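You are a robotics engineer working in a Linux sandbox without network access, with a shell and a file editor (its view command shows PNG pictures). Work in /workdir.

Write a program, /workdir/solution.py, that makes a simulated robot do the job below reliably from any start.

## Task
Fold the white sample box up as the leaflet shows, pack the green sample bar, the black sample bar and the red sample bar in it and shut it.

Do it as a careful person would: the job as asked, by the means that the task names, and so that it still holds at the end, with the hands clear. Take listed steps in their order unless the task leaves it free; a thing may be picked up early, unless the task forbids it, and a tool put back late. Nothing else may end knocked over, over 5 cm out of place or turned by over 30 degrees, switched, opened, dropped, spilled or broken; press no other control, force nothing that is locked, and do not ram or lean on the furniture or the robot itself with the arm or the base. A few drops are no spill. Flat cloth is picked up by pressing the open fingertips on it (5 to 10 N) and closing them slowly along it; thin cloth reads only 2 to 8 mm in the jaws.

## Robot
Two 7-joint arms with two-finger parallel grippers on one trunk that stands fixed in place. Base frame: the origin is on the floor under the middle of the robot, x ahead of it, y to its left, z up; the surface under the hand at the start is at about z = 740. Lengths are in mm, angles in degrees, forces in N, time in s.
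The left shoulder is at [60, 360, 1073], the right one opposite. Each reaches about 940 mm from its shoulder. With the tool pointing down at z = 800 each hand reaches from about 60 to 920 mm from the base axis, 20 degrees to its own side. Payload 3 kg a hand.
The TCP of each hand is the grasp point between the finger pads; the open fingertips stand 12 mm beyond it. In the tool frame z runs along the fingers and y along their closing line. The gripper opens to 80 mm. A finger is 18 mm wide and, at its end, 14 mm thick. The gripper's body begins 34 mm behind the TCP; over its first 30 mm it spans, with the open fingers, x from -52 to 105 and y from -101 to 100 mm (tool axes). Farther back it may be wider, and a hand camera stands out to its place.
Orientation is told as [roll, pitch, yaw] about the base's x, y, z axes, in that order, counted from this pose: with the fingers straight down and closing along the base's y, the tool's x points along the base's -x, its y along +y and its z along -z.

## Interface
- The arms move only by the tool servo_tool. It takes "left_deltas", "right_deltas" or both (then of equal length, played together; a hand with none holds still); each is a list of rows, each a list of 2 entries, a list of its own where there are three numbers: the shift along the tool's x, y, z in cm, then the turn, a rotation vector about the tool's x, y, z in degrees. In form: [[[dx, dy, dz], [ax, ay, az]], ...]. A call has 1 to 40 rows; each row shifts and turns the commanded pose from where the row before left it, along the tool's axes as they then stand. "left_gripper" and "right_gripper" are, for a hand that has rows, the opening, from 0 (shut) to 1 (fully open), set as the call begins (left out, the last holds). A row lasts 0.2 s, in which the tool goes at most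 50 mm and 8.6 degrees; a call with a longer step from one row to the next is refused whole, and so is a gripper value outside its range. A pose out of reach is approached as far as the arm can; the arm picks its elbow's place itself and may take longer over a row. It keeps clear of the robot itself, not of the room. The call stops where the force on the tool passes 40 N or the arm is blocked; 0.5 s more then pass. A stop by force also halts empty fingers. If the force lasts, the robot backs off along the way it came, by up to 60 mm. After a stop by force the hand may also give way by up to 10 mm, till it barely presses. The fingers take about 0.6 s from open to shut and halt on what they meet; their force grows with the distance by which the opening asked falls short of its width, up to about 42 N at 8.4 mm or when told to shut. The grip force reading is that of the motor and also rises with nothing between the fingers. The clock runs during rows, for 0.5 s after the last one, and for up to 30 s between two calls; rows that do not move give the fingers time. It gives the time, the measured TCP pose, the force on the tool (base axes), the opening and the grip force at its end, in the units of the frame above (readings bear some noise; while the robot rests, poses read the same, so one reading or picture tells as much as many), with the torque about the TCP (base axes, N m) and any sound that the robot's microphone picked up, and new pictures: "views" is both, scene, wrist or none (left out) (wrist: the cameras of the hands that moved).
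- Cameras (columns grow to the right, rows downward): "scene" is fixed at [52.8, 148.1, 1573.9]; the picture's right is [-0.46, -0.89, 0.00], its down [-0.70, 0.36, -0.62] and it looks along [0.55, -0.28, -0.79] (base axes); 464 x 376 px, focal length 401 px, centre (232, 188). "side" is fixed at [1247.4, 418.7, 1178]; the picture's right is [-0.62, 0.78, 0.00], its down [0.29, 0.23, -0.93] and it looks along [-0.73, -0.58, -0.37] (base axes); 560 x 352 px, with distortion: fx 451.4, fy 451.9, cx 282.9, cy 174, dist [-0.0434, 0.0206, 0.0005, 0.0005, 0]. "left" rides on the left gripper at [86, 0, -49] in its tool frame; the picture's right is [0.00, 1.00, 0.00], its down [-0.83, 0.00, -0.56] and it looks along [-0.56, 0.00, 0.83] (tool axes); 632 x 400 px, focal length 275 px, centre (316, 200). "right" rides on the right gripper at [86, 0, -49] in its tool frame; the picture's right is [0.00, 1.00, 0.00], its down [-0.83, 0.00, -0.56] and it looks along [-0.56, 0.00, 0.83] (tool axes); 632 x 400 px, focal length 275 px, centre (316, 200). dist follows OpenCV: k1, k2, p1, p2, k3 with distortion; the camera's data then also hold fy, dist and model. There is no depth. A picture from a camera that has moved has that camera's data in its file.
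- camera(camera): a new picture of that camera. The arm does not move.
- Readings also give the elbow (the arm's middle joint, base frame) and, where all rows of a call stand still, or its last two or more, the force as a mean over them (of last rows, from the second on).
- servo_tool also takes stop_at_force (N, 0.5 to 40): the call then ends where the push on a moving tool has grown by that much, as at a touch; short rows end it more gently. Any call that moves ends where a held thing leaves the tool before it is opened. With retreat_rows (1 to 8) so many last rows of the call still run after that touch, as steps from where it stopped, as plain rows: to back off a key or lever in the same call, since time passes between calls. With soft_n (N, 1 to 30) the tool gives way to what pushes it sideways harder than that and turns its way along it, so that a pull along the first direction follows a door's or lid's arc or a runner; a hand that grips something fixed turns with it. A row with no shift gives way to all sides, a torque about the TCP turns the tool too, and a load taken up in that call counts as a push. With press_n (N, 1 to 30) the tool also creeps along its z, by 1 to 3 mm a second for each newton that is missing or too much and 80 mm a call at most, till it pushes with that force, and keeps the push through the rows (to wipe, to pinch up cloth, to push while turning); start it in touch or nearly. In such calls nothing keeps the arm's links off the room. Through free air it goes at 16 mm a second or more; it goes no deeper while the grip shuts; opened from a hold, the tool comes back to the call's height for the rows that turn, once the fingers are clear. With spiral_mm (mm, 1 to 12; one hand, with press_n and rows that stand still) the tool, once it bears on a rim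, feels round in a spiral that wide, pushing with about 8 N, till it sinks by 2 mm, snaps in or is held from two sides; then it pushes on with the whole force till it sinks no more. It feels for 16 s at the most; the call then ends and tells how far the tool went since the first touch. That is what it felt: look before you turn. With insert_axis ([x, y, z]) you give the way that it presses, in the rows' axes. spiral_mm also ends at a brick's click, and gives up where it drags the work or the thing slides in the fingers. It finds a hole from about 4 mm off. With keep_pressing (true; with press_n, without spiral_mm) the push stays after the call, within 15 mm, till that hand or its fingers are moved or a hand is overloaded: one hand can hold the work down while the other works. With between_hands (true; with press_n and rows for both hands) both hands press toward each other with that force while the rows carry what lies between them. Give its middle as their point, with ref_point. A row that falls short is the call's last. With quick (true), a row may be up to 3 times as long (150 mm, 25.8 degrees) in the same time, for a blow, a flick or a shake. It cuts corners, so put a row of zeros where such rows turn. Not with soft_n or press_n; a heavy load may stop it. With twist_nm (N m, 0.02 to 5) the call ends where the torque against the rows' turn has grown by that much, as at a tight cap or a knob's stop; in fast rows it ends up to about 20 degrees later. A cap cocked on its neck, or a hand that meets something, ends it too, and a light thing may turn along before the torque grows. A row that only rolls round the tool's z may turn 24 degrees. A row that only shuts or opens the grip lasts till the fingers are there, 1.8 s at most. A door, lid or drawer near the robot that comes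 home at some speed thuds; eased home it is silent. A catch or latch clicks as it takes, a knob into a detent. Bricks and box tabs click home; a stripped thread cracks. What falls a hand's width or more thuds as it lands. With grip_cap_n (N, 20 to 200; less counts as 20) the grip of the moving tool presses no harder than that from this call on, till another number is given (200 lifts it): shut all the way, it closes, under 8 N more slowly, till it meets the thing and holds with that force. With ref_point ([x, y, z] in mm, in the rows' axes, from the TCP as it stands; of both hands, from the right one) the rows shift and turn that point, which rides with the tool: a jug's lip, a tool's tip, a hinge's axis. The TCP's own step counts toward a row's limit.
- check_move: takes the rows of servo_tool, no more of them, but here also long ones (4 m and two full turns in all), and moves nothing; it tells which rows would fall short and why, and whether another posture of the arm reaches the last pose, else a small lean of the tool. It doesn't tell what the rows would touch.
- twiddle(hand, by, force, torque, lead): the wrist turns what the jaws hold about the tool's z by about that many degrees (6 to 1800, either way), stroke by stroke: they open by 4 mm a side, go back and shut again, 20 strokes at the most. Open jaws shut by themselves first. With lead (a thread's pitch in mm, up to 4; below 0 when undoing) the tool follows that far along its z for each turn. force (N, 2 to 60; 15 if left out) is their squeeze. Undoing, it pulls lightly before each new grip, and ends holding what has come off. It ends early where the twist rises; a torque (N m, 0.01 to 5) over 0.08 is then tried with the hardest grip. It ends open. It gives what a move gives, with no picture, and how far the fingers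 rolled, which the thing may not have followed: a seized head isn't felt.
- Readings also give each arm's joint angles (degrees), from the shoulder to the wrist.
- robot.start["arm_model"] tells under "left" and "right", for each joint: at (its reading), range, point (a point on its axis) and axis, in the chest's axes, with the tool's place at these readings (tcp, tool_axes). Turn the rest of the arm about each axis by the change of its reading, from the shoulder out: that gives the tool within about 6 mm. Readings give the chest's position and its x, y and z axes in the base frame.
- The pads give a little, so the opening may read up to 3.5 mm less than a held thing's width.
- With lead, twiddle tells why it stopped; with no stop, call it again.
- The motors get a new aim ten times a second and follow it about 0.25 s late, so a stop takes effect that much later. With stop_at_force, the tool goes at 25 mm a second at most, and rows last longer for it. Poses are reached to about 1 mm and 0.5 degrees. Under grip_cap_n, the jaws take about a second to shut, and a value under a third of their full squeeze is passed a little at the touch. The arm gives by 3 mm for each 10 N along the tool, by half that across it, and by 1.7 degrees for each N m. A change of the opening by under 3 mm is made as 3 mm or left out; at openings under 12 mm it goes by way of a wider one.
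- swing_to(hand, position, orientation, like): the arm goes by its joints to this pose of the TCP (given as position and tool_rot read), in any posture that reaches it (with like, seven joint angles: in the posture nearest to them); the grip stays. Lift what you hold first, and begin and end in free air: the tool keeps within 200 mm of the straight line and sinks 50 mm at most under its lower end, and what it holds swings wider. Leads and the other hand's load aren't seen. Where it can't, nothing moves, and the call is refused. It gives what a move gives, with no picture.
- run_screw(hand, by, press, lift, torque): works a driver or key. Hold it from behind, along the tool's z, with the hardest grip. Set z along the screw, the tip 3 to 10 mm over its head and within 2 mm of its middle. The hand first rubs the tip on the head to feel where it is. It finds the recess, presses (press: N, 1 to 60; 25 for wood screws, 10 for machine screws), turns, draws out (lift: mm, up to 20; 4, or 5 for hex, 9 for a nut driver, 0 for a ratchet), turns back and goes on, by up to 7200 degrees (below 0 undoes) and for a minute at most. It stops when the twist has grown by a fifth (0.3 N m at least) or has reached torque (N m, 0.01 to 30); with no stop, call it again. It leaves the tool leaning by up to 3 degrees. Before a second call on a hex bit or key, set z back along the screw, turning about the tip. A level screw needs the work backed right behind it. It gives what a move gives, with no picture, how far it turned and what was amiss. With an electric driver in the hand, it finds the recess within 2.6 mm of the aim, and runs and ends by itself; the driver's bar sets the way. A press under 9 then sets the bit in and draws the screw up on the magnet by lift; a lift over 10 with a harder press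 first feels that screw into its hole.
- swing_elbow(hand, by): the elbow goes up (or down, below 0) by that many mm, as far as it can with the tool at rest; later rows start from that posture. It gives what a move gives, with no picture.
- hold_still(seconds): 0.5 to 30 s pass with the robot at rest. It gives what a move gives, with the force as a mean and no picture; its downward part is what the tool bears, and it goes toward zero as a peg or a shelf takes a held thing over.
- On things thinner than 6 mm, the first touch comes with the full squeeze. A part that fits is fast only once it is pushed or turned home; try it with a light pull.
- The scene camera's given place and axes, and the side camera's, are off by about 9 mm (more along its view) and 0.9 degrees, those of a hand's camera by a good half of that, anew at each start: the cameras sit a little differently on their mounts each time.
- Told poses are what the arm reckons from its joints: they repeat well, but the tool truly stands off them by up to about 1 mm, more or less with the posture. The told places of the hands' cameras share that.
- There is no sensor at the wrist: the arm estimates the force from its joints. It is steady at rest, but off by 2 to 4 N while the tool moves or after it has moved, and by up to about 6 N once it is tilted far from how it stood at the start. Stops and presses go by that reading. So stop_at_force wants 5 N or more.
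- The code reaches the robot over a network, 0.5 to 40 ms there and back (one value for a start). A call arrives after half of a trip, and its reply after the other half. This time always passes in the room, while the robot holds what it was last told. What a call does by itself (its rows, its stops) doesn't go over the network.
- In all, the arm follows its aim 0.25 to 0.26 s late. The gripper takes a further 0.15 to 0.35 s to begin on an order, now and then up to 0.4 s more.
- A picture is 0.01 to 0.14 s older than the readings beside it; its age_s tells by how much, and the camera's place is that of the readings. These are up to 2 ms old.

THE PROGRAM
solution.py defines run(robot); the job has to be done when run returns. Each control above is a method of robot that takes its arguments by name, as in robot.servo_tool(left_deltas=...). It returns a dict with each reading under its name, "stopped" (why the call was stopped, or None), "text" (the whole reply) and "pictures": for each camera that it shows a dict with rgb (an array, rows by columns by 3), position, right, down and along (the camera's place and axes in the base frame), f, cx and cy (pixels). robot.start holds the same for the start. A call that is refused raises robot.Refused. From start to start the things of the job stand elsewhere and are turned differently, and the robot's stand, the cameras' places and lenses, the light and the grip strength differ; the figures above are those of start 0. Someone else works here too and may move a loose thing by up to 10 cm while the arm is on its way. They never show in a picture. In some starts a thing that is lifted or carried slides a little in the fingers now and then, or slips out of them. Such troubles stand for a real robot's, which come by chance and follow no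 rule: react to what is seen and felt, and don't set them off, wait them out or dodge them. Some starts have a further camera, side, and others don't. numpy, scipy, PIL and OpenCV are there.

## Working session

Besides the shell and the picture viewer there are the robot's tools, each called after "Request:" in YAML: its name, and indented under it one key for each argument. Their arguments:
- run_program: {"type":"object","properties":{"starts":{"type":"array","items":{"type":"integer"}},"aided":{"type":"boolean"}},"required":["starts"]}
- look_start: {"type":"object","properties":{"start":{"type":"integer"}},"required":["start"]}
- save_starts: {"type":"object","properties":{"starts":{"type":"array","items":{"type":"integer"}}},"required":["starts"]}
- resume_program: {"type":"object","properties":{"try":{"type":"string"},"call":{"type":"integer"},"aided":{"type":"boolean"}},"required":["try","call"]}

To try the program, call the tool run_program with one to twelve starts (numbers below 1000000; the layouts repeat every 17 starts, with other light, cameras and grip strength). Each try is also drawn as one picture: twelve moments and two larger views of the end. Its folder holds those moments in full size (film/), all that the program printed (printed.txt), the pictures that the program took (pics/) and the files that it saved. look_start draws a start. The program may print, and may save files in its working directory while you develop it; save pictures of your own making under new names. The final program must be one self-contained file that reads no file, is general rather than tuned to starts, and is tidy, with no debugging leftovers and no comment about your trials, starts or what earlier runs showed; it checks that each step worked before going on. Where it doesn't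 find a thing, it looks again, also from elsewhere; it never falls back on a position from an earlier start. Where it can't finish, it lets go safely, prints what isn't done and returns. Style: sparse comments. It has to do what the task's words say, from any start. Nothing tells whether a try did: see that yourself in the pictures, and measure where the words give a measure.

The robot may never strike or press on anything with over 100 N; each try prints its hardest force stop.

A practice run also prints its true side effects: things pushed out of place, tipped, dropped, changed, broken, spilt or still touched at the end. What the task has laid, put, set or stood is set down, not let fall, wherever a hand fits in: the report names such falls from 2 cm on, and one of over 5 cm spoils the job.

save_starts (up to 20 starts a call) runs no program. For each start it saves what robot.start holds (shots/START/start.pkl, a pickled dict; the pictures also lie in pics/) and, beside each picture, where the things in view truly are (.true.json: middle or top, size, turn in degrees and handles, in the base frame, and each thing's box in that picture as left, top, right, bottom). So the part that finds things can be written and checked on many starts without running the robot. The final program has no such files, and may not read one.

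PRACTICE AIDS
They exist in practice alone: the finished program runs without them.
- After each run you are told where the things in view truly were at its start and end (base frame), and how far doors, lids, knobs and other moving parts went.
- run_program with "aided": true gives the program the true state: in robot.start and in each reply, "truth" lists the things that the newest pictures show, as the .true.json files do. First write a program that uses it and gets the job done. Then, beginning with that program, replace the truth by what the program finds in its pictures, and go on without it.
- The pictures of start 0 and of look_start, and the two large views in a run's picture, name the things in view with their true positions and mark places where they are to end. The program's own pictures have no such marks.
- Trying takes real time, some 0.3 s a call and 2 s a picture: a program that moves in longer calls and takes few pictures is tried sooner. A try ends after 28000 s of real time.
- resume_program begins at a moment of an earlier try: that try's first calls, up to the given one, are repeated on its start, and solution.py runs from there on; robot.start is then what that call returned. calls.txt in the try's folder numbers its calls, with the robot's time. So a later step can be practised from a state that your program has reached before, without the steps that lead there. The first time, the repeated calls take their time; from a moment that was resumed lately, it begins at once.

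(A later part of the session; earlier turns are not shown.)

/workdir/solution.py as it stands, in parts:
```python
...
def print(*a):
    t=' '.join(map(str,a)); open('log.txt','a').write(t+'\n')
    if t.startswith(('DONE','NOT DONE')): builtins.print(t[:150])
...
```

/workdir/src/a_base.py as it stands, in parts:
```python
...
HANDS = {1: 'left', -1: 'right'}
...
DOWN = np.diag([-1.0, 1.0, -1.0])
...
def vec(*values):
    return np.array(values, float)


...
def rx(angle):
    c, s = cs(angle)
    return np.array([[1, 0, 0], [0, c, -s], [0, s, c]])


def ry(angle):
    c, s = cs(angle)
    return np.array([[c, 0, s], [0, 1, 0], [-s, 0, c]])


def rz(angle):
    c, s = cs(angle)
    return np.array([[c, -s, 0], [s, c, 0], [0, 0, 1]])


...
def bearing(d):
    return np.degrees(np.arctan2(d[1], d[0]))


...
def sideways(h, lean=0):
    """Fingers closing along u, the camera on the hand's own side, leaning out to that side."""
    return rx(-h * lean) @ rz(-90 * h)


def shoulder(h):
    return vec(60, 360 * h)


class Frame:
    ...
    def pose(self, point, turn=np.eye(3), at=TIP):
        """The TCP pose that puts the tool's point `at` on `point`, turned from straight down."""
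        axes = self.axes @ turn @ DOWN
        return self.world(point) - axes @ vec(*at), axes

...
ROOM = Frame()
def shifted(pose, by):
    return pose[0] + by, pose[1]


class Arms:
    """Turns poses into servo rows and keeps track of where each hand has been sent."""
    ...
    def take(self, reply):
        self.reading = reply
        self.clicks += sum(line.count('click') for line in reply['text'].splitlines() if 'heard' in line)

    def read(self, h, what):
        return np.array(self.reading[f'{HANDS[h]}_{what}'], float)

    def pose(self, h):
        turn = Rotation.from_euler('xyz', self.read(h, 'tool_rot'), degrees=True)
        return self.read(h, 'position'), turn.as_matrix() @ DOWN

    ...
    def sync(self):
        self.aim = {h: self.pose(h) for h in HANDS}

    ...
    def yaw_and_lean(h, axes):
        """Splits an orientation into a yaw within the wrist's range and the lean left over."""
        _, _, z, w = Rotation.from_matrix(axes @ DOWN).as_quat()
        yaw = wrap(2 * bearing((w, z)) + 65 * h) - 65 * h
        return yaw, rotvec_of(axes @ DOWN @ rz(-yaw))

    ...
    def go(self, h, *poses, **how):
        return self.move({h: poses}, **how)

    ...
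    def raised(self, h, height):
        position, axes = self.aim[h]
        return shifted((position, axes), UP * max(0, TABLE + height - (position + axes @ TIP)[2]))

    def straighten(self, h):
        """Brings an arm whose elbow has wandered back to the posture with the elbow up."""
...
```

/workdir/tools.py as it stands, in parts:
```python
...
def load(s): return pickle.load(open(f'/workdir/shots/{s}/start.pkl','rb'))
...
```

View /workdir/v/a.png

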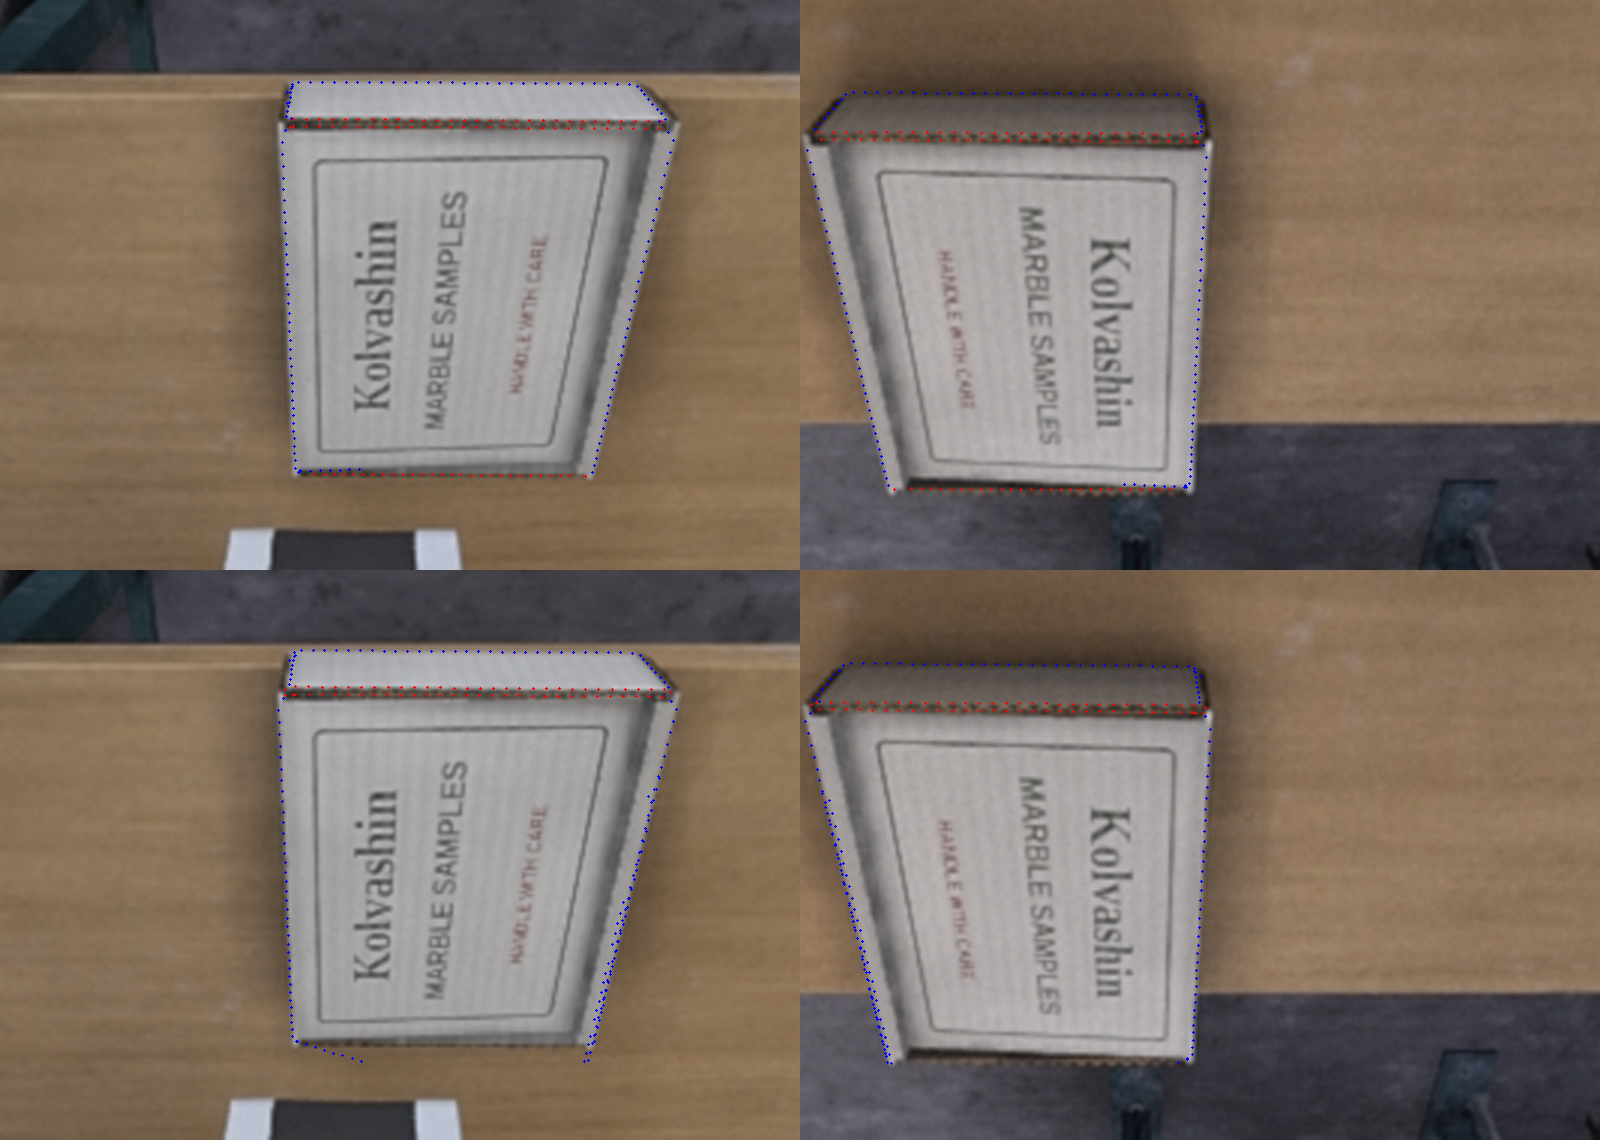

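```bash
cd /workdir && cat > src/x_stiff.py <<'E'

def run(robot):
    A=Arms(robot); out=open('log.txt','w'); np.set_printoptions(precision=0,suppress=True)
    def log(*a): print(*a,file=out,flush=True)
    A.go(-1,ROOM.pose((450,-330,320),sideways(-1)),grip=0)
    h=1
    def press(xy,turn,name):
        A.go(h,A.raised(h,100),ROOM.pose((*xy,100),turn),grip=0,rest=1); A.straighten(h); A.sync()
        z=-min((turn@DOWN@vec(x,y,0))[2] for x in (-7,7) for y in (-13,13))
        A.go(h,ROOM.pose((*xy,z+30),turn)); A.go(h,ROOM.pose((*xy,z+4),turn),guard=14,rest=1); f0=A.read(h,'ft_force'); s=''
        d=(vec(*xy)-shoulder(h)); r=np.linalg.norm(d); d=vec(*d/r,0)
        try:
            for k in np.arange(2,-12,-1.5):
                A.go(h,ROOM.pose((*xy,z+k),turn),rest=2); f=A.read(h,'ft_force')-f0; s+=f' {k}:{f[2]:.0f}/{f@d:.0f}'
                if f[2]>17: break
            p=A.aim[h]; s+=' | radial'
            for k in (-3,0,2,0):
                A.go(h,shifted(p,k*d),step=2,rest=2); f=A.read(h,'ft_force')-f0; s+=f' {k}:{f[2]:.0f}/{f@d:.0f}'
        except Blocked as e: s+=' STOP'+str(e)[60:85]
        log(name,round(r),'j6',round(A.read(h,'joint angles')[5]),s)
    for xy in ((300,120),(400,110),(700,100)):
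        b=bearing(vec(*xy)-shoulder(h))
        for name,turn in (('up',sideways(1)),('side10',sideways(1,10)),('away12',rz(b)@ry(12)@rz(-b)@sideways(1)),('away22',rz(b)@ry(22)@rz(-b)@sideways(1)),('tang15',rz(b)@rx(-15)@rz(-b)@sideways(1))):
            if xy[0]<600 or name=='up': press(xy,turn,name)
    A.go(h,A.raised(h,100))
E
cat src/a_base.py src/x_stiff.py > solution.py; python -c "
import json; print(json.load(open('edges.json')))"
```

```text
{'0': [104.0, 228.0], '1': [44.0, 204.0], '2': [36.0, 216.0], '3': [12.0, 240.0], '4': [24.0, 288.0], '5': [100.0, 232.0], '6': [148.0, 272.0], '7': [140.0, 272.0], '8': [144.0, 240.0], '9': [104.0, 240.0], '10': [128.0, 212.0], '11': [140.0, 288.0], '12': [40.0, 208.0], '13': [160.0, 264.0], '14': [44.0, 212.0], '15': [100.0, 252.0], '16': [156.0, 260.0]}
```

Request:
run_program:
  starts: [10]

```text
start 10: the program ran to its end; ended at 255 s after 194 calls; force stops 0; side effects: none; picture: runs/044_start10/film.png
truly, at the start (base frame, mm): white sample box middle [576.0, -70.0, 741.0], turned 107.0 degrees; green sample bar middle [777.0, 25.0, 749.0], turned -160.0 degrees; white sample box inside top [575.0, -70.0, 743.0], turned 107.0 degrees; black sample bar middle [774.0, -197.0, 749.0], turned 165.0 degrees; red sample bar middle [851.0, -73.0, 749.0], turned -3.0 degrees; sample box leaflet middle [578.0, -411.0, 873.0], turned -164.0 degrees; white sample box right front ear middle [638.0, 72.0, 741.0], turned to -0.0 degrees (shut 90.0, open 0.0); white sample box right side middle [542.0, 44.0, 741.0], turned to 0.0 degrees (shut 90.0, open 0.0); white sample box left back ear middle [517.0, -211.0, 741.0], turned to 0.0 degrees (shut 90.0, open 0.0); white sample box left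 lid wing middle [422.0, -229.0, 741.0], turned to 0.0 degrees (shut 90.0, open 0.0); white sample box left side middle [611.0, -183.0, 741.0], turned to 0.0 degrees (shut 90.0, open 0.0); white sample box right back ear middle [449.0, 15.0, 741.0], turned to 0.0 degrees (shut 90.0, open 0.0); white sample box back wall middle [482.0, -98.0, 741.0], turned to -0.0 degrees (shut 90.0, open 0.0); white sample box lid middle [393.0, -125.0, 741.0], turned to 0.0 degrees (shut 90.0, open 0.0); white sample box lid flap middle [309.0, -151.0, 741.0], turned to 0.0 degrees (shut 90.0, open 0.0); white sample box front wall middle [671.0, -41.0, 741.0], turned to -0.0 degrees (shut 90.0, open 0.0)
truly, at the end (base frame, mm): white sample box middle [576.0, -70.0, 741.0], turned 107.0 degrees; green sample bar middle [777.0, 25.0, 749.0], turned -160.0 degrees; white sample box inside top [575.0, -70.0, 743.0], turned 107.0 degrees; black sample bar middle [774.0, -197.0, 749.0], turned 165.0 degrees; red sample bar middle [851.0, -73.0, 749.0], turned -3.0 degrees; white sample box right front ear middle [638.0, 72.0, 741.0], turned to -0.0 degrees (shut 90.0, open 0.0); white sample box inner wall middle [718.0, -27.0, 741.0], turned to 0.0 degrees (shut 90.0, open 0.0); white sample box wall top middle [694.0, -34.0, 741.0], turned to -0.0 degrees (shut 90.0, open 0.0); white sample box front wall middle [671.0, -41.0, 741.0], turned to -0.0 degrees (shut 90.0, open 0.0); white sample box right side middle [542.0, 44.0, 741.0], turned to 0.0 degrees (shut 90.0, open 0.0); white marble triangle middle [917.0, 26.0, 749.0], turned -5.0 degrees; white sample box left front ear middle [707.0, -154.0, 741.0], turned to -0.0 degrees (shut 90.0, open 0.0); white sample box right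 back ear middle [449.0, 15.0, 741.0], turned to 0.0 degrees (shut 90.0, open 0.0); sample box leaflet middle [578.0, -411.0, 873.0], turned -164.0 degrees; black marble square middle [917.0, -67.0, 749.0], turned 176.0 degrees; white sample box back wall middle [482.0, -98.0, 741.0], turned to -0.0 degrees (shut 90.0, open 0.0)
truly, parts that move: white sample box right front ear turns from 90 (shut) to 0 (open) degrees: -0 at the start, -0 to -0 on the way, -0 at the end; white sample box right side turns from 90 (shut) to 0 (open) degrees: 0 at the start, 0 to 0 on the way, 0 at the end; white sample box left back ear turns from 90 (shut) to 0 (open) degrees: 0 at the start, 0 to 0 on the way, 0 at the end; white sample box left lid wing turns from 90 (shut) to 0 (open) degrees: 0 at the start, 0 to 0 on the way, 0 at the end; white sample box left side turns from 90 (shut) to 0 (open) degrees: 0 at the start, 0 to 0 on the way, 0 at the end; white sample box right back ear turns from 90 (shut) to 0 (open) degrees: 0 at the start, 0 to 0 on the way, 0 at the end; white sample box back wall turns from 90 (shut) to 0 (open) degrees: -0 at the start, -0 to -0 on the way, -0 at the end; white sample box lid turns from 90 (shut) to 0 (open) degrees: 0 at the start, 0 to 0 on the way, 0 at the end
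```

```bash
cd /workdir && cat runs/044*/log.txt
```

```text
up 339 j6 3  2.0:-0/-0 0.5:-0/-0 -1.0:-1/-0 -2.5:-0/1 -4.0:0/0 -5.5:0/-0 -7.0:0/-0 -8.5:-0/-1 -10.0:0/-0 -11.5:-1/-0 | radial -3:-2/1 0:-2/-1 2:-2/0 0:-1/1
side10 339 j6 -17  2.0:1/-0 0.5:2/1 -1.0:1/0 -2.5:2/-0 -4.0:1/1 -5.5:1/0 -7.0:1/0 -8.5:1/0 -10.0:2/0 -11.5:1/0 | radial -3:-0/1 0:-0/-1 2:-0/-1 0:1/-0
away12 339 j6 16  2.0:-0/-0 0.5:0/0 -1.0:1/-0 -2.5:0/-0 -4.0:1/-0 -5.5:0/-0 -7.0:0/0 -8.5:-0/0 -10.0:-0/-0 -11.5:-1/1 | radial -3:-1/1 0:-2/0 2:-1/-1 0:-1/-0
away22 339 j6 32  2.0:-0/1 0.5:-1/-0 -1.0:0/-0 -2.5:0/1 -4.0:0/1 -5.5:1/-0 -7.0:1/0 -8.5:0/-0 -10.0:0/-0 -11.5:0/0 | radial -3:-0/1 0:-1/-1 2:-1/-1 0:0/1
tang15 339 j6 2  2.0:0/1 0.5:-0/1 -1.0:1/0 -2.5:1/-0 -4.0:1/-0 -5.5:0/-0 -7.0:1/-0 -8.5:1/0 -10.0:0/-0 -11.5:1/-0 | radial -3:-0/1 0:-1/-1 2:-1/-1 0:-1/0
up 422 j6 6  2.0:1/1 0.5:1/0 -1.0:1/1 -2.5:0/1 -4.0:1/1 -5.5:1/1 -7.0:0/1 -8.5:1/0 -10.0:1/0 -11.5:0/0 | radial -3:-1/1 0:-0/-0 2:-1/-3 0:-1/0
side10 422 j6 6  2.0:1/-0 0.5:0/0 -1.0:0/0 -2.5:0/1 -4.0:3/1 -5.5:9/-1 -7.0:12/-2 -8.5:18/-4 | radial -3:15/5 0:17/-4 2:19/-9 0:18/-4
away12 422 j6 25  2.0:-1/0 0.5:-1/1 -1.0:-0/2 -2.5:0/1 -4.0:1/2 -5.5:1/1 -7.0:3/0 -8.5:5/-1 -10.0:6/-2 -11.5:5/-2 | radial -3:-0/3 0:1/-3 2:2/-6 0:0/-1
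away22 422 j6 40  2.0:0/-1 0.5:1/-0 -1.0:1/0 -2.5:2/0 -4.0:1/1 -5.5:1/1 -7.0:2/0 -8.5:3/-0 -10.0:4/-0 -11.5:8/-2 | radial -3:1/2 0:1/-1 2:4/-6 0:1/-1
tang15 422 j6 20  2.0:0/0 0.5:-0/0 -1.0:-1/-0 -2.5:-1/-0 -4.0:-1/0 -5.5:-1/0 -7.0:-0/1 -8.5:0/0 -10.0:0/0 -11.5:0/0 | radial -3:-1/0 0:-2/-2 2:-1/-5 0:-2/-2
up 691 j6 39  2.0:0/0 0.5:1/-0 -1.0:5/-2 -2.5:7/-3 -4.0:10/-5 -5.5:13/-7 -7.0:17/-9 -8.5:18/-9 | radial -3:15/1 0:19/-10 2:21/-16 0:19/-10
```

```bash
cd /workdir && python - <<'E'
s=open('src/x_stiff.py').read()
s=s.replace("A.go(-1,ROOM.pose((450,-330,320),sideways(-1)),grip=0)\n    h=1","A.go(1,ROOM.pose((450,330,320),sideways(1)),grip=0)\n    h=-1")
s=s.replace("((300,120),(400,110),(700,100))","((260,-110),(250,10))").replace("sideways(1)),('side10',sideways(1,10))","sideways(-1)),('side10',sideways(-1,10))").replace("rz(-b)@sideways(1)","rz(-b)@sideways(-1)")
s=s.replace("np.arange(2,-12,-1.5)","np.arange(0.5,-12,-1.5)")
open('src/x_stiff.py','w').write(s)
E
cat src/a_base.py src/x_stiff.py > solution.py
```

```text
(no output)
```

Request:
run_program:
  starts: [10]
  aided: true

```text
start 10: the program ran to its end; ended at 173 s after 124 calls; force stops 0; side effects: none; picture: runs/045_start10/film.png
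truly, at the start (base frame, mm): white sample box middle [576.0, -70.0, 741.0], turned 107.0 degrees; green sample bar middle [777.0, 25.0, 749.0], turned -160.0 degrees; white sample box inside top [575.0, -70.0, 743.0], turned 107.0 degrees; black sample bar middle [774.0, -197.0, 749.0], turned 165.0 degrees; red sample bar middle [851.0, -73.0, 749.0], turned -3.0 degrees; sample box leaflet middle [578.0, -411.0, 873.0], turned -164.0 degrees; white sample box right front ear middle [638.0, 72.0, 741.0], turned to -0.0 degrees (shut 90.0, open 0.0); white sample box right side middle [542.0, 44.0, 741.0], turned to 0.0 degrees (shut 90.0, open 0.0); white sample box left back ear middle [517.0, -211.0, 741.0], turned to 0.0 degrees (shut 90.0, open 0.0); white sample box left lid wing middle [422.0, -229.0, 741.0], turned to 0.0 degrees (shut 90.0, open 0.0); white sample box left side middle [611.0, -183.0, 741.0], turned to 0.0 degrees (shut 90.0, open 0.0); white sample box right back ear middle [449.0, 15.0, 741.0], turned to 0.0 degrees (shut 90.0, open 0.0); white sample box back wall middle [482.0, -98.0, 741.0], turned to -0.0 degrees (shut 90.0, open 0.0); white sample box lid middle [393.0, -125.0, 741.0], turned to 0.0 degrees (shut 90.0, open 0.0); white sample box lid flap middle [309.0, -151.0, 741.0], turned to 0.0 degrees (shut 90.0, open 0.0); white sample box front wall middle [671.0, -41.0, 741.0], turned to -0.0 degrees (shut 90.0, open 0.0)
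truly, at the end (base frame, mm): white sample box middle [576.0, -70.0, 741.0], turned 107.0 degrees; green sample bar middle [777.0, 25.0, 749.0], turned -160.0 degrees; white sample box inside top [575.0, -70.0, 743.0], turned 107.0 degrees; black sample bar middle [774.0, -197.0, 749.0], turned 165.0 degrees; red sample bar middle [851.0, -73.0, 749.0], turned -3.0 degrees; white sample box right lid wing middle [359.0, -22.0, 741.0], turned to 0.0 degrees (shut 90.0, open 0.0); white sample box lid flap middle [309.0, -151.0, 741.0], turned to 0.0 degrees (shut 90.0, open 0.0); white sample box lid middle [393.0, -125.0, 741.0], turned to 0.0 degrees (shut 90.0, open 0.0); white sample box right back ear middle [449.0, 15.0, 741.0], turned to 0.0 degrees (shut 90.0, open 0.0); white sample box back wall middle [482.0, -98.0, 741.0], turned to -0.0 degrees (shut 90.0, open 0.0); white sample box right side middle [542.0, 44.0, 741.0], turned to 0.0 degrees (shut 90.0, open 0.0); white sample box left lid wing middle [422.0, -229.0, 741.0], turned to 0.0 degrees (shut 90.0, open 0.0); white sample box left back ear middle [517.0, -211.0, 741.0], turned to 0.0 degrees (shut 90.0, open 0.0); white sample box right front ear middle [638.0, 72.0, 741.0], turned to -0.0 degrees (shut 90.0, open 0.0); white sample box left side middle [611.0, -183.0, 741.0], turned to 0.0 degrees (shut 90.0, open 0.0); white sample box front wall middle [671.0, -41.0, 741.0], turned to -0.0 degrees (shut 90.0, open 0.0)
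truly, parts that move: white sample box right front ear turns from 90 (shut) to 0 (open) degrees: -0 at the start, -0 to -0 on the way, -0 at the end; white sample box right side turns from 90 (shut) to 0 (open) degrees: 0 at the start, 0 to 0 on the way, 0 at the end; white sample box left back ear turns from 90 (shut) to 0 (open) degrees: 0 at the start, 0 to 0 on the way, 0 at the end; white sample box left lid wing turns from 90 (shut) to 0 (open) degrees: 0 at the start, 0 to 0 on the way, 0 at the end; white sample box left side turns from 90 (shut) to 0 (open) degrees: 0 at the start, 0 to 0 on the way, 0 at the end; white sample box right back ear turns from 90 (shut) to 0 (open) degrees: 0 at the start, 0 to 0 on the way, 0 at the end; white sample box back wall turns from 90 (shut) to 0 (open) degrees: -0 at the start, -0 to -0 on the way, -0 at the end; white sample box lid turns from 90 (shut) to 0 (open) degrees: 0 at the start, 0 to 0 on the way, 0 at the end
```

```bash
cd /workdir && cat runs/045*/log.txt
```

```text
up 320 j6 8  0.5:3/0 -1.0:8/0 -2.5:12/-0 -4.0:20/-0 | radial -3:18/8 0:20/-1 2:21/-7 0:21/-1
side10 320 j6 -24  0.5:4/-0 -1.0:8/-0 -2.5:15/-0 -4.0:19/-1 | radial -3:17/7 0:18/-1 2:19/-6 0:18/-1
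away12 320 j6 16  0.5:2/-1 -1.0:6/-2 -2.5:12/-4 -4.0:16/-6 -5.5:23/-8 | radial -3:20/-1 0:23/-8 2:24/-10 0:23/-8
away22 320 j6 32  0.5:3/0 -1.0:10/-3 -2.5:14/-4 -4.0:17/-5 | radial -3:18/1 0:21/-6 2:23/-11 0:21/-6
tang15 320 j6 3  0.5:2/0 -1.0:6/-0 -2.5:10/-1 -4.0:16/0 -5.5:20/-0 | radial -3:18/5 0:20/0 2:21/-6 0:21/-3
up 416 j6 7  0.5:5/-3 -1.0:6/-2 -2.5:12/-4 -4.0:15/-5 -5.5:21/-7 | radial -3:19/-1 0:21/-7 2:23/-12 0:21/-7
side10 416 j6 4  0.5:5/-0 -1.0:10/-1 -2.5:13/-2 -4.0:20/-2 | radial -3:17/5 0:19/-2 2:22/-7 0:20/-2
away12 416 j6 26  0.5:4/-2 -1.0:9/-4 -2.5:12/-5 -4.0:18/-7 | radial -3:15/0 0:17/-5 2:20/-9 0:18/-7
away22 416 j6 41  0.5:4/-1 -1.0:9/-5 -2.5:15/-7 -4.0:19/-9 | radial -3:18/-2 0:18/-6 2:20/-11 0:22/-10
tang15 416 j6 20  0.5:-0/0 -1.0:5/-1 -2.5:9/-2 -4.0:12/-3 -5.5:18/-5 | radial -3:15/3 0:18/-5 2:20/-11 0:18/-5
```

```bash
cd /workdir && cat > src/x_stiff.py <<'E'

def run(robot):
    A=Arms(robot); out=open('log.txt','w'); np.set_printoptions(precision=0,suppress=True)
    def log(*a): print(*a,file=out,flush=True)
    A.go(-1,ROOM.pose((450,-330,320),sideways(-1)),grip=0)
    h=1
    def attempt(*poses,**k):
        try: A.go(h,*poses,**k); return f"{A.read(h,'ft_force')[2]:.0f}"
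        except Blocked as e:
            import re; return 'STOP'+'/'.join(re.findall(r'(\d+) N',str(e)))
    def press(xy,turn,name):
        A.go(h,A.raised(h,100),ROOM.pose((*xy,100),turn),grip=0,rest=1); A.straighten(h); A.sync()
        z=-min((turn@DOWN@vec(x,y,0))[2] for x in (-7,7) for y in (-13,13)); at=lambda k,dx=0:ROOM.pose((xy[0]+dx,xy[1],z+k),turn)
        A.go(h,at(30)); A.go(h,at(5),guard=14,rest=1); s=f"j6 {A.read(h,'joint angles')[5]:.0f} | drop"
        for step in (5,5,2,1):
            s+=f' {step}:'+attempt(at(-5),step=step,rest=2,guard=27); A.go(h,at(5),step=5,rest=1)
        s+=' | slide'
        for step,k,k2 in ((5,-1,-1),(5,-1,-1),(1,-1,-1),(5,-1,1),(1,-1,1)):
            s+=f' {step},{k2}:'+attempt(at(k),step=1,rest=1)+'>'+attempt(at(k2,7),step=step,rest=2,guard=14); A.go(h,A.raised(h,z+5),at(5),step=5,rest=1)
        log(name,s)
    xy=(280,70); b=bearing(vec(*xy)-shoulder(h))
    for name,turn in (('up',rz(-90)),('side8',sideways(1,8)),('away12',rz(b)@ry(12)@rz(-b)@sideways(1)),('fwd12',ry(12)@sideways(1)),('back12',ry(-12)@sideways(1))):
        press(xy,turn,name)
    A.go(h,A.raised(h,100))
E
cat src/a_base.py src/x_stiff.py > solution.py
```

```text
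(no output)
```

Request:
run_program:
  starts: [16]
  aided: true

```text
start 16: the program ran to its end; ended at 218 s after 136 calls; force stops 9, the hardest at 59 N; side effects: none; picture: runs/046_start16/film.png
truly, at the start (base frame, mm): white sample box middle [564.0, -153.0, 741.0], turned 74.0 degrees; green sample bar middle [813.0, 100.0, 749.0], turned -174.0 degrees; white sample box inside top [562.0, -153.0, 743.0], turned 74.0 degrees; black sample bar middle [791.0, -93.0, 749.0], turned -171.0 degrees; red sample bar middle [770.0, -251.0, 749.0], turned -24.0 degrees; white sample box right back ear middle [502.0, -13.0, 741.0], turned to 0.0 degrees (shut 90.0, open 0.0); sample box leaflet middle [617.0, -417.0, 873.0], turned 179.0 degrees; white sample box right lid wing middle [406.0, 4.0, 741.0], turned to 0.0 degrees (shut 90.0, open 0.0); white sample box left side middle [532.0, -267.0, 741.0], turned to 0.0 degrees (shut 90.0, open 0.0); white sample box right side middle [596.0, -40.0, 741.0], turned to 0.0 degrees (shut 90.0, open 0.0); white sample box left back ear middle [438.0, -240.0, 741.0], turned to 0.0 degrees (shut 90.0, open 0.0); white sample box left front ear middle [628.0, -294.0, 741.0], turned to -0.0 degrees (shut 90.0, open 0.0); white sample box back wall middle [469.0, -127.0, 741.0], turned to -0.0 degrees (shut 90.0, open 0.0); white sample box lid middle [380.0, -101.0, 741.0], turned to 0.0 degrees (shut 90.0, open 0.0); white sample box front wall middle [658.0, -180.0, 741.0], turned to -0.0 degrees (shut 90.0, open 0.0); white sample box left lid wing middle [348.0, -205.0, 741.0], turned to 0.0 degrees (shut 90.0, open 0.0)
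truly, at the end (base frame, mm): white sample box middle [564.0, -153.0, 741.0], turned 74.0 degrees; green sample bar middle [813.0, 100.0, 749.0], turned -174.0 degrees; white sample box inside top [562.0, -153.0, 743.0], turned 74.0 degrees; black sample bar middle [791.0, -93.0, 749.0], turned -171.0 degrees; red sample bar middle [770.0, -251.0, 749.0], turned -24.0 degrees; white sample box right lid wing middle [406.0, 4.0, 741.0], turned to 0.0 degrees (shut 90.0, open 0.0); white sample box lid flap middle [294.0, -77.0, 741.0], turned to 0.0 degrees (shut 90.0, open 0.0); white sample box lid middle [380.0, -101.0, 741.0], turned to 0.0 degrees (shut 90.0, open 0.0); white sample box right back ear middle [502.0, -13.0, 741.0], turned to 0.0 degrees (shut 90.0, open 0.0); white sample box back wall middle [469.0, -127.0, 741.0], turned to -0.0 degrees (shut 90.0, open 0.0); white sample box left lid wing middle [348.0, -205.0, 741.0], turned to 0.0 degrees (shut 90.0, open 0.0); sample box leaflet middle [617.0, -417.0, 873.0], turned 179.0 degrees; white sample box left back ear middle [438.0, -240.0, 741.0], turned to 0.0 degrees (shut 90.0, open 0.0); white sample box left side middle [532.0, -267.0, 741.0], turned to 0.0 degrees (shut 90.0, open 0.0); white sample box right side middle [596.0, -40.0, 741.0], turned to 0.0 degrees (shut 90.0, open 0.0); white sample box left front ear middle [628.0, -294.0, 741.0], turned to -0.0 degrees (shut 90.0, open 0.0)
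truly, parts that move: white sample box right back ear turns from 90 (shut) to 0 (open) degrees: 0 at the start, 0 to 0 on the way, 0 at the end; white sample box right lid wing turns from 90 (shut) to 0 (open) degrees: 0 at the start, 0 to 0 on the way, 0 at the end; white sample box left side turns from 90 (shut) to 0 (open) degrees: 0 at the start, 0 to 0 on the way, 0 at the end; white sample box right side turns from 90 (shut) to 0 (open) degrees: 0 at the start, 0 to 0 on the way, 0 at the end; white sample box left back ear turns from 90 (shut) to 0 (open) degrees: 0 at the start, 0 to 0 on the way, 0 at the end; white sample box left front ear turns from 90 (shut) to 0 (open) degrees: -0 at the start, -0 to -0 on the way, -0 at the end; white sample box back wall turns from 90 (shut) to 0 (open) degrees: -0 at the start, -0 to -0 on the way, -0 at the end; white sample box lid turns from 90 (shut) to 0 (open) degrees: 0 at the start, 0 to 0 on the way, 0 at the end
```

```bash
cd /workdir && cat runs/046*/log.txt
```

```text
up j6 2 | drop 5:16 5:STOP40 2:15 1:16 | slide 5,-1:5>STOP40 5,-1:5>STOP40 1,-1:3>STOP40 5,1:3>1 1,1:7>0
side8 j6 -8 | drop 5:19 5:STOP59 2:18 1:18 | slide 5,-1:6>STOP52 5,-1:3>STOP 1,-1:STOP40>STOP 5,1:7>STOP40 1,1:3>-1
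away12 j6 21 | drop 5:16 5:16 2:14 1:19 | slide 5,-1:6>9 5,-1:7>STOP 1,-1:6>8 5,1:6>1 1,1:6>-1
fwd12 j6 17 | drop 5:14 5:15 2:14 1:19 | slide 5,-1:6>STOP 5,-1:6>8 1,-1:7>9 5,1:7>5 1,1:6>5
back12 j6 -7 | drop 5:STOP40 5:18 2:23 1:23 | slide 5,-1:10>STOP 5,-1:5>STOP 1,-1:10>STOP 5,1:11>STOP 1,1:7>0
```

```bash
cd /workdir && python - <<'E'
s=open('src/x_stiff.py').read()
s=s.replace("def press(xy,turn,name):","def press(xy,turn,name,sw):")
s=s.replace("A.straighten(h); A.sync()","""A.straighten(h); A.sync()
        if sw:
            p,ax=A.pose(h); hd=bearing((p-ax[:,2]*207)[:2]-shoulder(h)); q=A.read(h,'joint angles'); like=[-h*hd+sw,10,-sw,155,0,20,h*(A.yaw_and_lean(h,ax)[0]-hd)]
            like[4]=-np.sign(sw)*75; like[6]+=np.sign(sw)*75
            A.take(robot.swing_to(hand=HANDS[h],position=p.tolist(),like=list(map(float,like)),orientation=A.read(h,'tool_rot').tolist())); A.sync()
            log('   ',q,'like',np.array(like),'->',A.read(h,'joint angles'),A.read(h,'elbow'))""")
s=s.replace('''s=f"j6 {A.read(h,'joint angles')[5]:.0f} | drop"''','''s=f"{A.read(h,'joint angles')} | drop"''')
a=s.index("    for name,turn in (('up'")
s=s[:a]+'''    for name,turn,sw in (('up',rz(-90),-35),('up',rz(-90),35),('side8',sideways(1,8),-45),('side16',sideways(1,16),0),('tang16',rz(b)@rx(16)@rz(-b)@sideways(1),0)):
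        press(xy,turn,name,sw)
    A.go(h,A.raised(h,100))
'''
open('src/x_stiff.py','w').write(s)
E
cat src/a_base.py src/x_stiff.py > solution.py
```

```text
(no output)
```

Request:
run_program:
  starts: [16]
  aided: true

```text
start 16: the program ran to its end; ended at 223 s after 139 calls; force stops 18, the hardest at 78 N; side effects: none; picture: runs/047_start16/film.png
truly, at the start (base frame, mm): white sample box middle [564.0, -153.0, 741.0], turned 74.0 degrees; green sample bar middle [813.0, 100.0, 749.0], turned -174.0 degrees; white sample box inside top [562.0, -153.0, 743.0], turned 74.0 degrees; black sample bar middle [791.0, -93.0, 749.0], turned -171.0 degrees; red sample bar middle [770.0, -251.0, 749.0], turned -24.0 degrees; white sample box right back ear middle [502.0, -13.0, 741.0], turned to 0.0 degrees (shut 90.0, open 0.0); sample box leaflet middle [617.0, -417.0, 873.0], turned 179.0 degrees; white sample box right lid wing middle [406.0, 4.0, 741.0], turned to 0.0 degrees (shut 90.0, open 0.0); white sample box left side middle [532.0, -267.0, 741.0], turned to 0.0 degrees (shut 90.0, open 0.0); white sample box right side middle [596.0, -40.0, 741.0], turned to 0.0 degrees (shut 90.0, open 0.0); white sample box left back ear middle [438.0, -240.0, 741.0], turned to 0.0 degrees (shut 90.0, open 0.0); white sample box left front ear middle [628.0, -294.0, 741.0], turned to -0.0 degrees (shut 90.0, open 0.0); white sample box back wall middle [469.0, -127.0, 741.0], turned to -0.0 degrees (shut 90.0, open 0.0); white sample box lid middle [380.0, -101.0, 741.0], turned to 0.0 degrees (shut 90.0, open 0.0); white sample box front wall middle [658.0, -180.0, 741.0], turned to -0.0 degrees (shut 90.0, open 0.0); white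 sample box left lid wing middle [348.0, -205.0, 741.0], turned to 0.0 degrees (shut 90.0, open 0.0)
truly, at the end (base frame, mm): white sample box middle [564.0, -153.0, 741.0], turned 74.0 degrees; green sample bar middle [813.0, 100.0, 749.0], turned -174.0 degrees; white sample box inside top [562.0, -153.0, 743.0], turned 74.0 degrees; black sample bar middle [791.0, -93.0, 749.0], turned -171.0 degrees; red sample bar middle [770.0, -251.0, 749.0], turned -24.0 degrees; white sample box right lid wing middle [406.0, 4.0, 741.0], turned to 0.0 degrees (shut 90.0, open 0.0); white sample box lid flap middle [294.0, -77.0, 741.0], turned to 0.0 degrees (shut 90.0, open 0.0); white sample box lid middle [380.0, -101.0, 741.0], turned to 0.0 degrees (shut 90.0, open 0.0); white sample box right back ear middle [502.0, -13.0, 741.0], turned to 0.0 degrees (shut 90.0, open 0.0); white sample box back wall middle [469.0, -127.0, 741.0], turned to -0.0 degrees (shut 90.0, open 0.0); white sample box left lid wing middle [348.0, -205.0, 741.0], turned to 0.0 degrees (shut 90.0, open 0.0); sample box leaflet middle [617.0, -417.0, 873.0], turned 179.0 degrees; white sample box left back ear middle [438.0, -240.0, 741.0], turned to 0.0 degrees (shut 90.0, open 0.0); white sample box left side middle [532.0, -267.0, 741.0], turned to 0.0 degrees (shut 90.0, open 0.0); white sample box right side middle [596.0, -40.0, 741.0], turned to 0.0 degrees (shut 90.0, open 0.0); white sample box left front ear middle [628.0, -294.0, 741.0], turned to -0.0 degrees (shut 90.0, open 0.0)
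truly, parts that move: white sample box right back ear turns from 90 (shut) to 0 (open) degrees: 0 at the start, 0 to 0 on the way, 0 at the end; white sample box right lid wing turns from 90 (shut) to 0 (open) degrees: 0 at the start, 0 to 0 on the way, 0 at the end; white sample box left side turns from 90 (shut) to 0 (open) degrees: 0 at the start, 0 to 0 on the way, 0 at the end; white sample box right side turns from 90 (shut) to 0 (open) degrees: 0 at the start, 0 to 0 on the way, 0 at the end; white sample box left back ear turns from 90 (shut) to 0 (open) degrees: 0 at the start, 0 to 0 on the way, 0 at the end; white sample box left front ear turns from 90 (shut) to 0 (open) degrees: -0 at the start, -0 to -0 on the way, -0 at the end; white sample box back wall turns from 90 (shut) to 0 (open) degrees: -0 at the start, -0 to -0 on the way, -0 at the end; white sample box lid turns from 90 (shut) to 0 (open) degrees: 0 at the start, 0 to 0 on the way, 0 at the end
```

```bash
cd /workdir && cat runs/047*/log.txt
```

```text
    [ 42.  -3.  11. 163.   2.  20. -38.] like [  18.   10.   35.  155.   75.   20. -112.] -> [-23. -12.  83. 161.  32.  23. -60.] [  38.  262. 1384.]
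up [-77. -27. 145. 152.  70.  16. -89.] | drop 5:STOP76 5:STOP76 2:18 1:19 | slide 5,-1:3>STOP48 5,-1:2>STOP52 1,-1:3>STOP50 5,1:3>0 1,1:6>STOP40
    [ 45.  -2.   8. 163.   2.  19. -38.] like [ 88.  10. -35. 155. -75.  20.  38.] -> [133. -43. -93. 157. -70.  47.  11.] [ 270.  466. 1300.]
up [ 152.  -49. -119.  150.  -89.   41.   21.] | drop 5:STOP65 5:STOP43 2:20 1:20 | slide 5,-1:7>7 5,-1:5>7 1,-1:6>6 5,1:7>0 1,1:8>-0
    [ 18.  -3.  39. 165.  30.  12. -62.] like [   5.   10.   45.  155.   75.   20. -115.] -> [-23. -13.  85. 162.  57.  20. -81.] [  30.  259. 1382.]
side8 [ -65.  -32.  133.  152.   96.   25. -111.] | drop 5:STOP40 5:STOP40 2:21 1:21 | slide 5,-1:6>STOP78 5,-1:7>STOP62 1,-1:4>STOP63 5,1:6>1 1,1:4>STOP40
side16 [  74.   21.  -12.  150.  112.   13. -138.] | drop 5:STOP40 5:20 2:20 1:19 | slide 5,-1:8>STOP69 5,-1:6>STOP48 1,-1:7>STOP 5,1:13>STOP68 1,1:7>3
tang16 [ 52.  18.  -1. 153. -62.  18.  22.] | drop 5:20 5:20 2:21 1:22 | slide 5,-1:9>STOP 5,-1:8>STOP 1,-1:8>STOP 5,1:14>STOP 1,1:7>STOP
```

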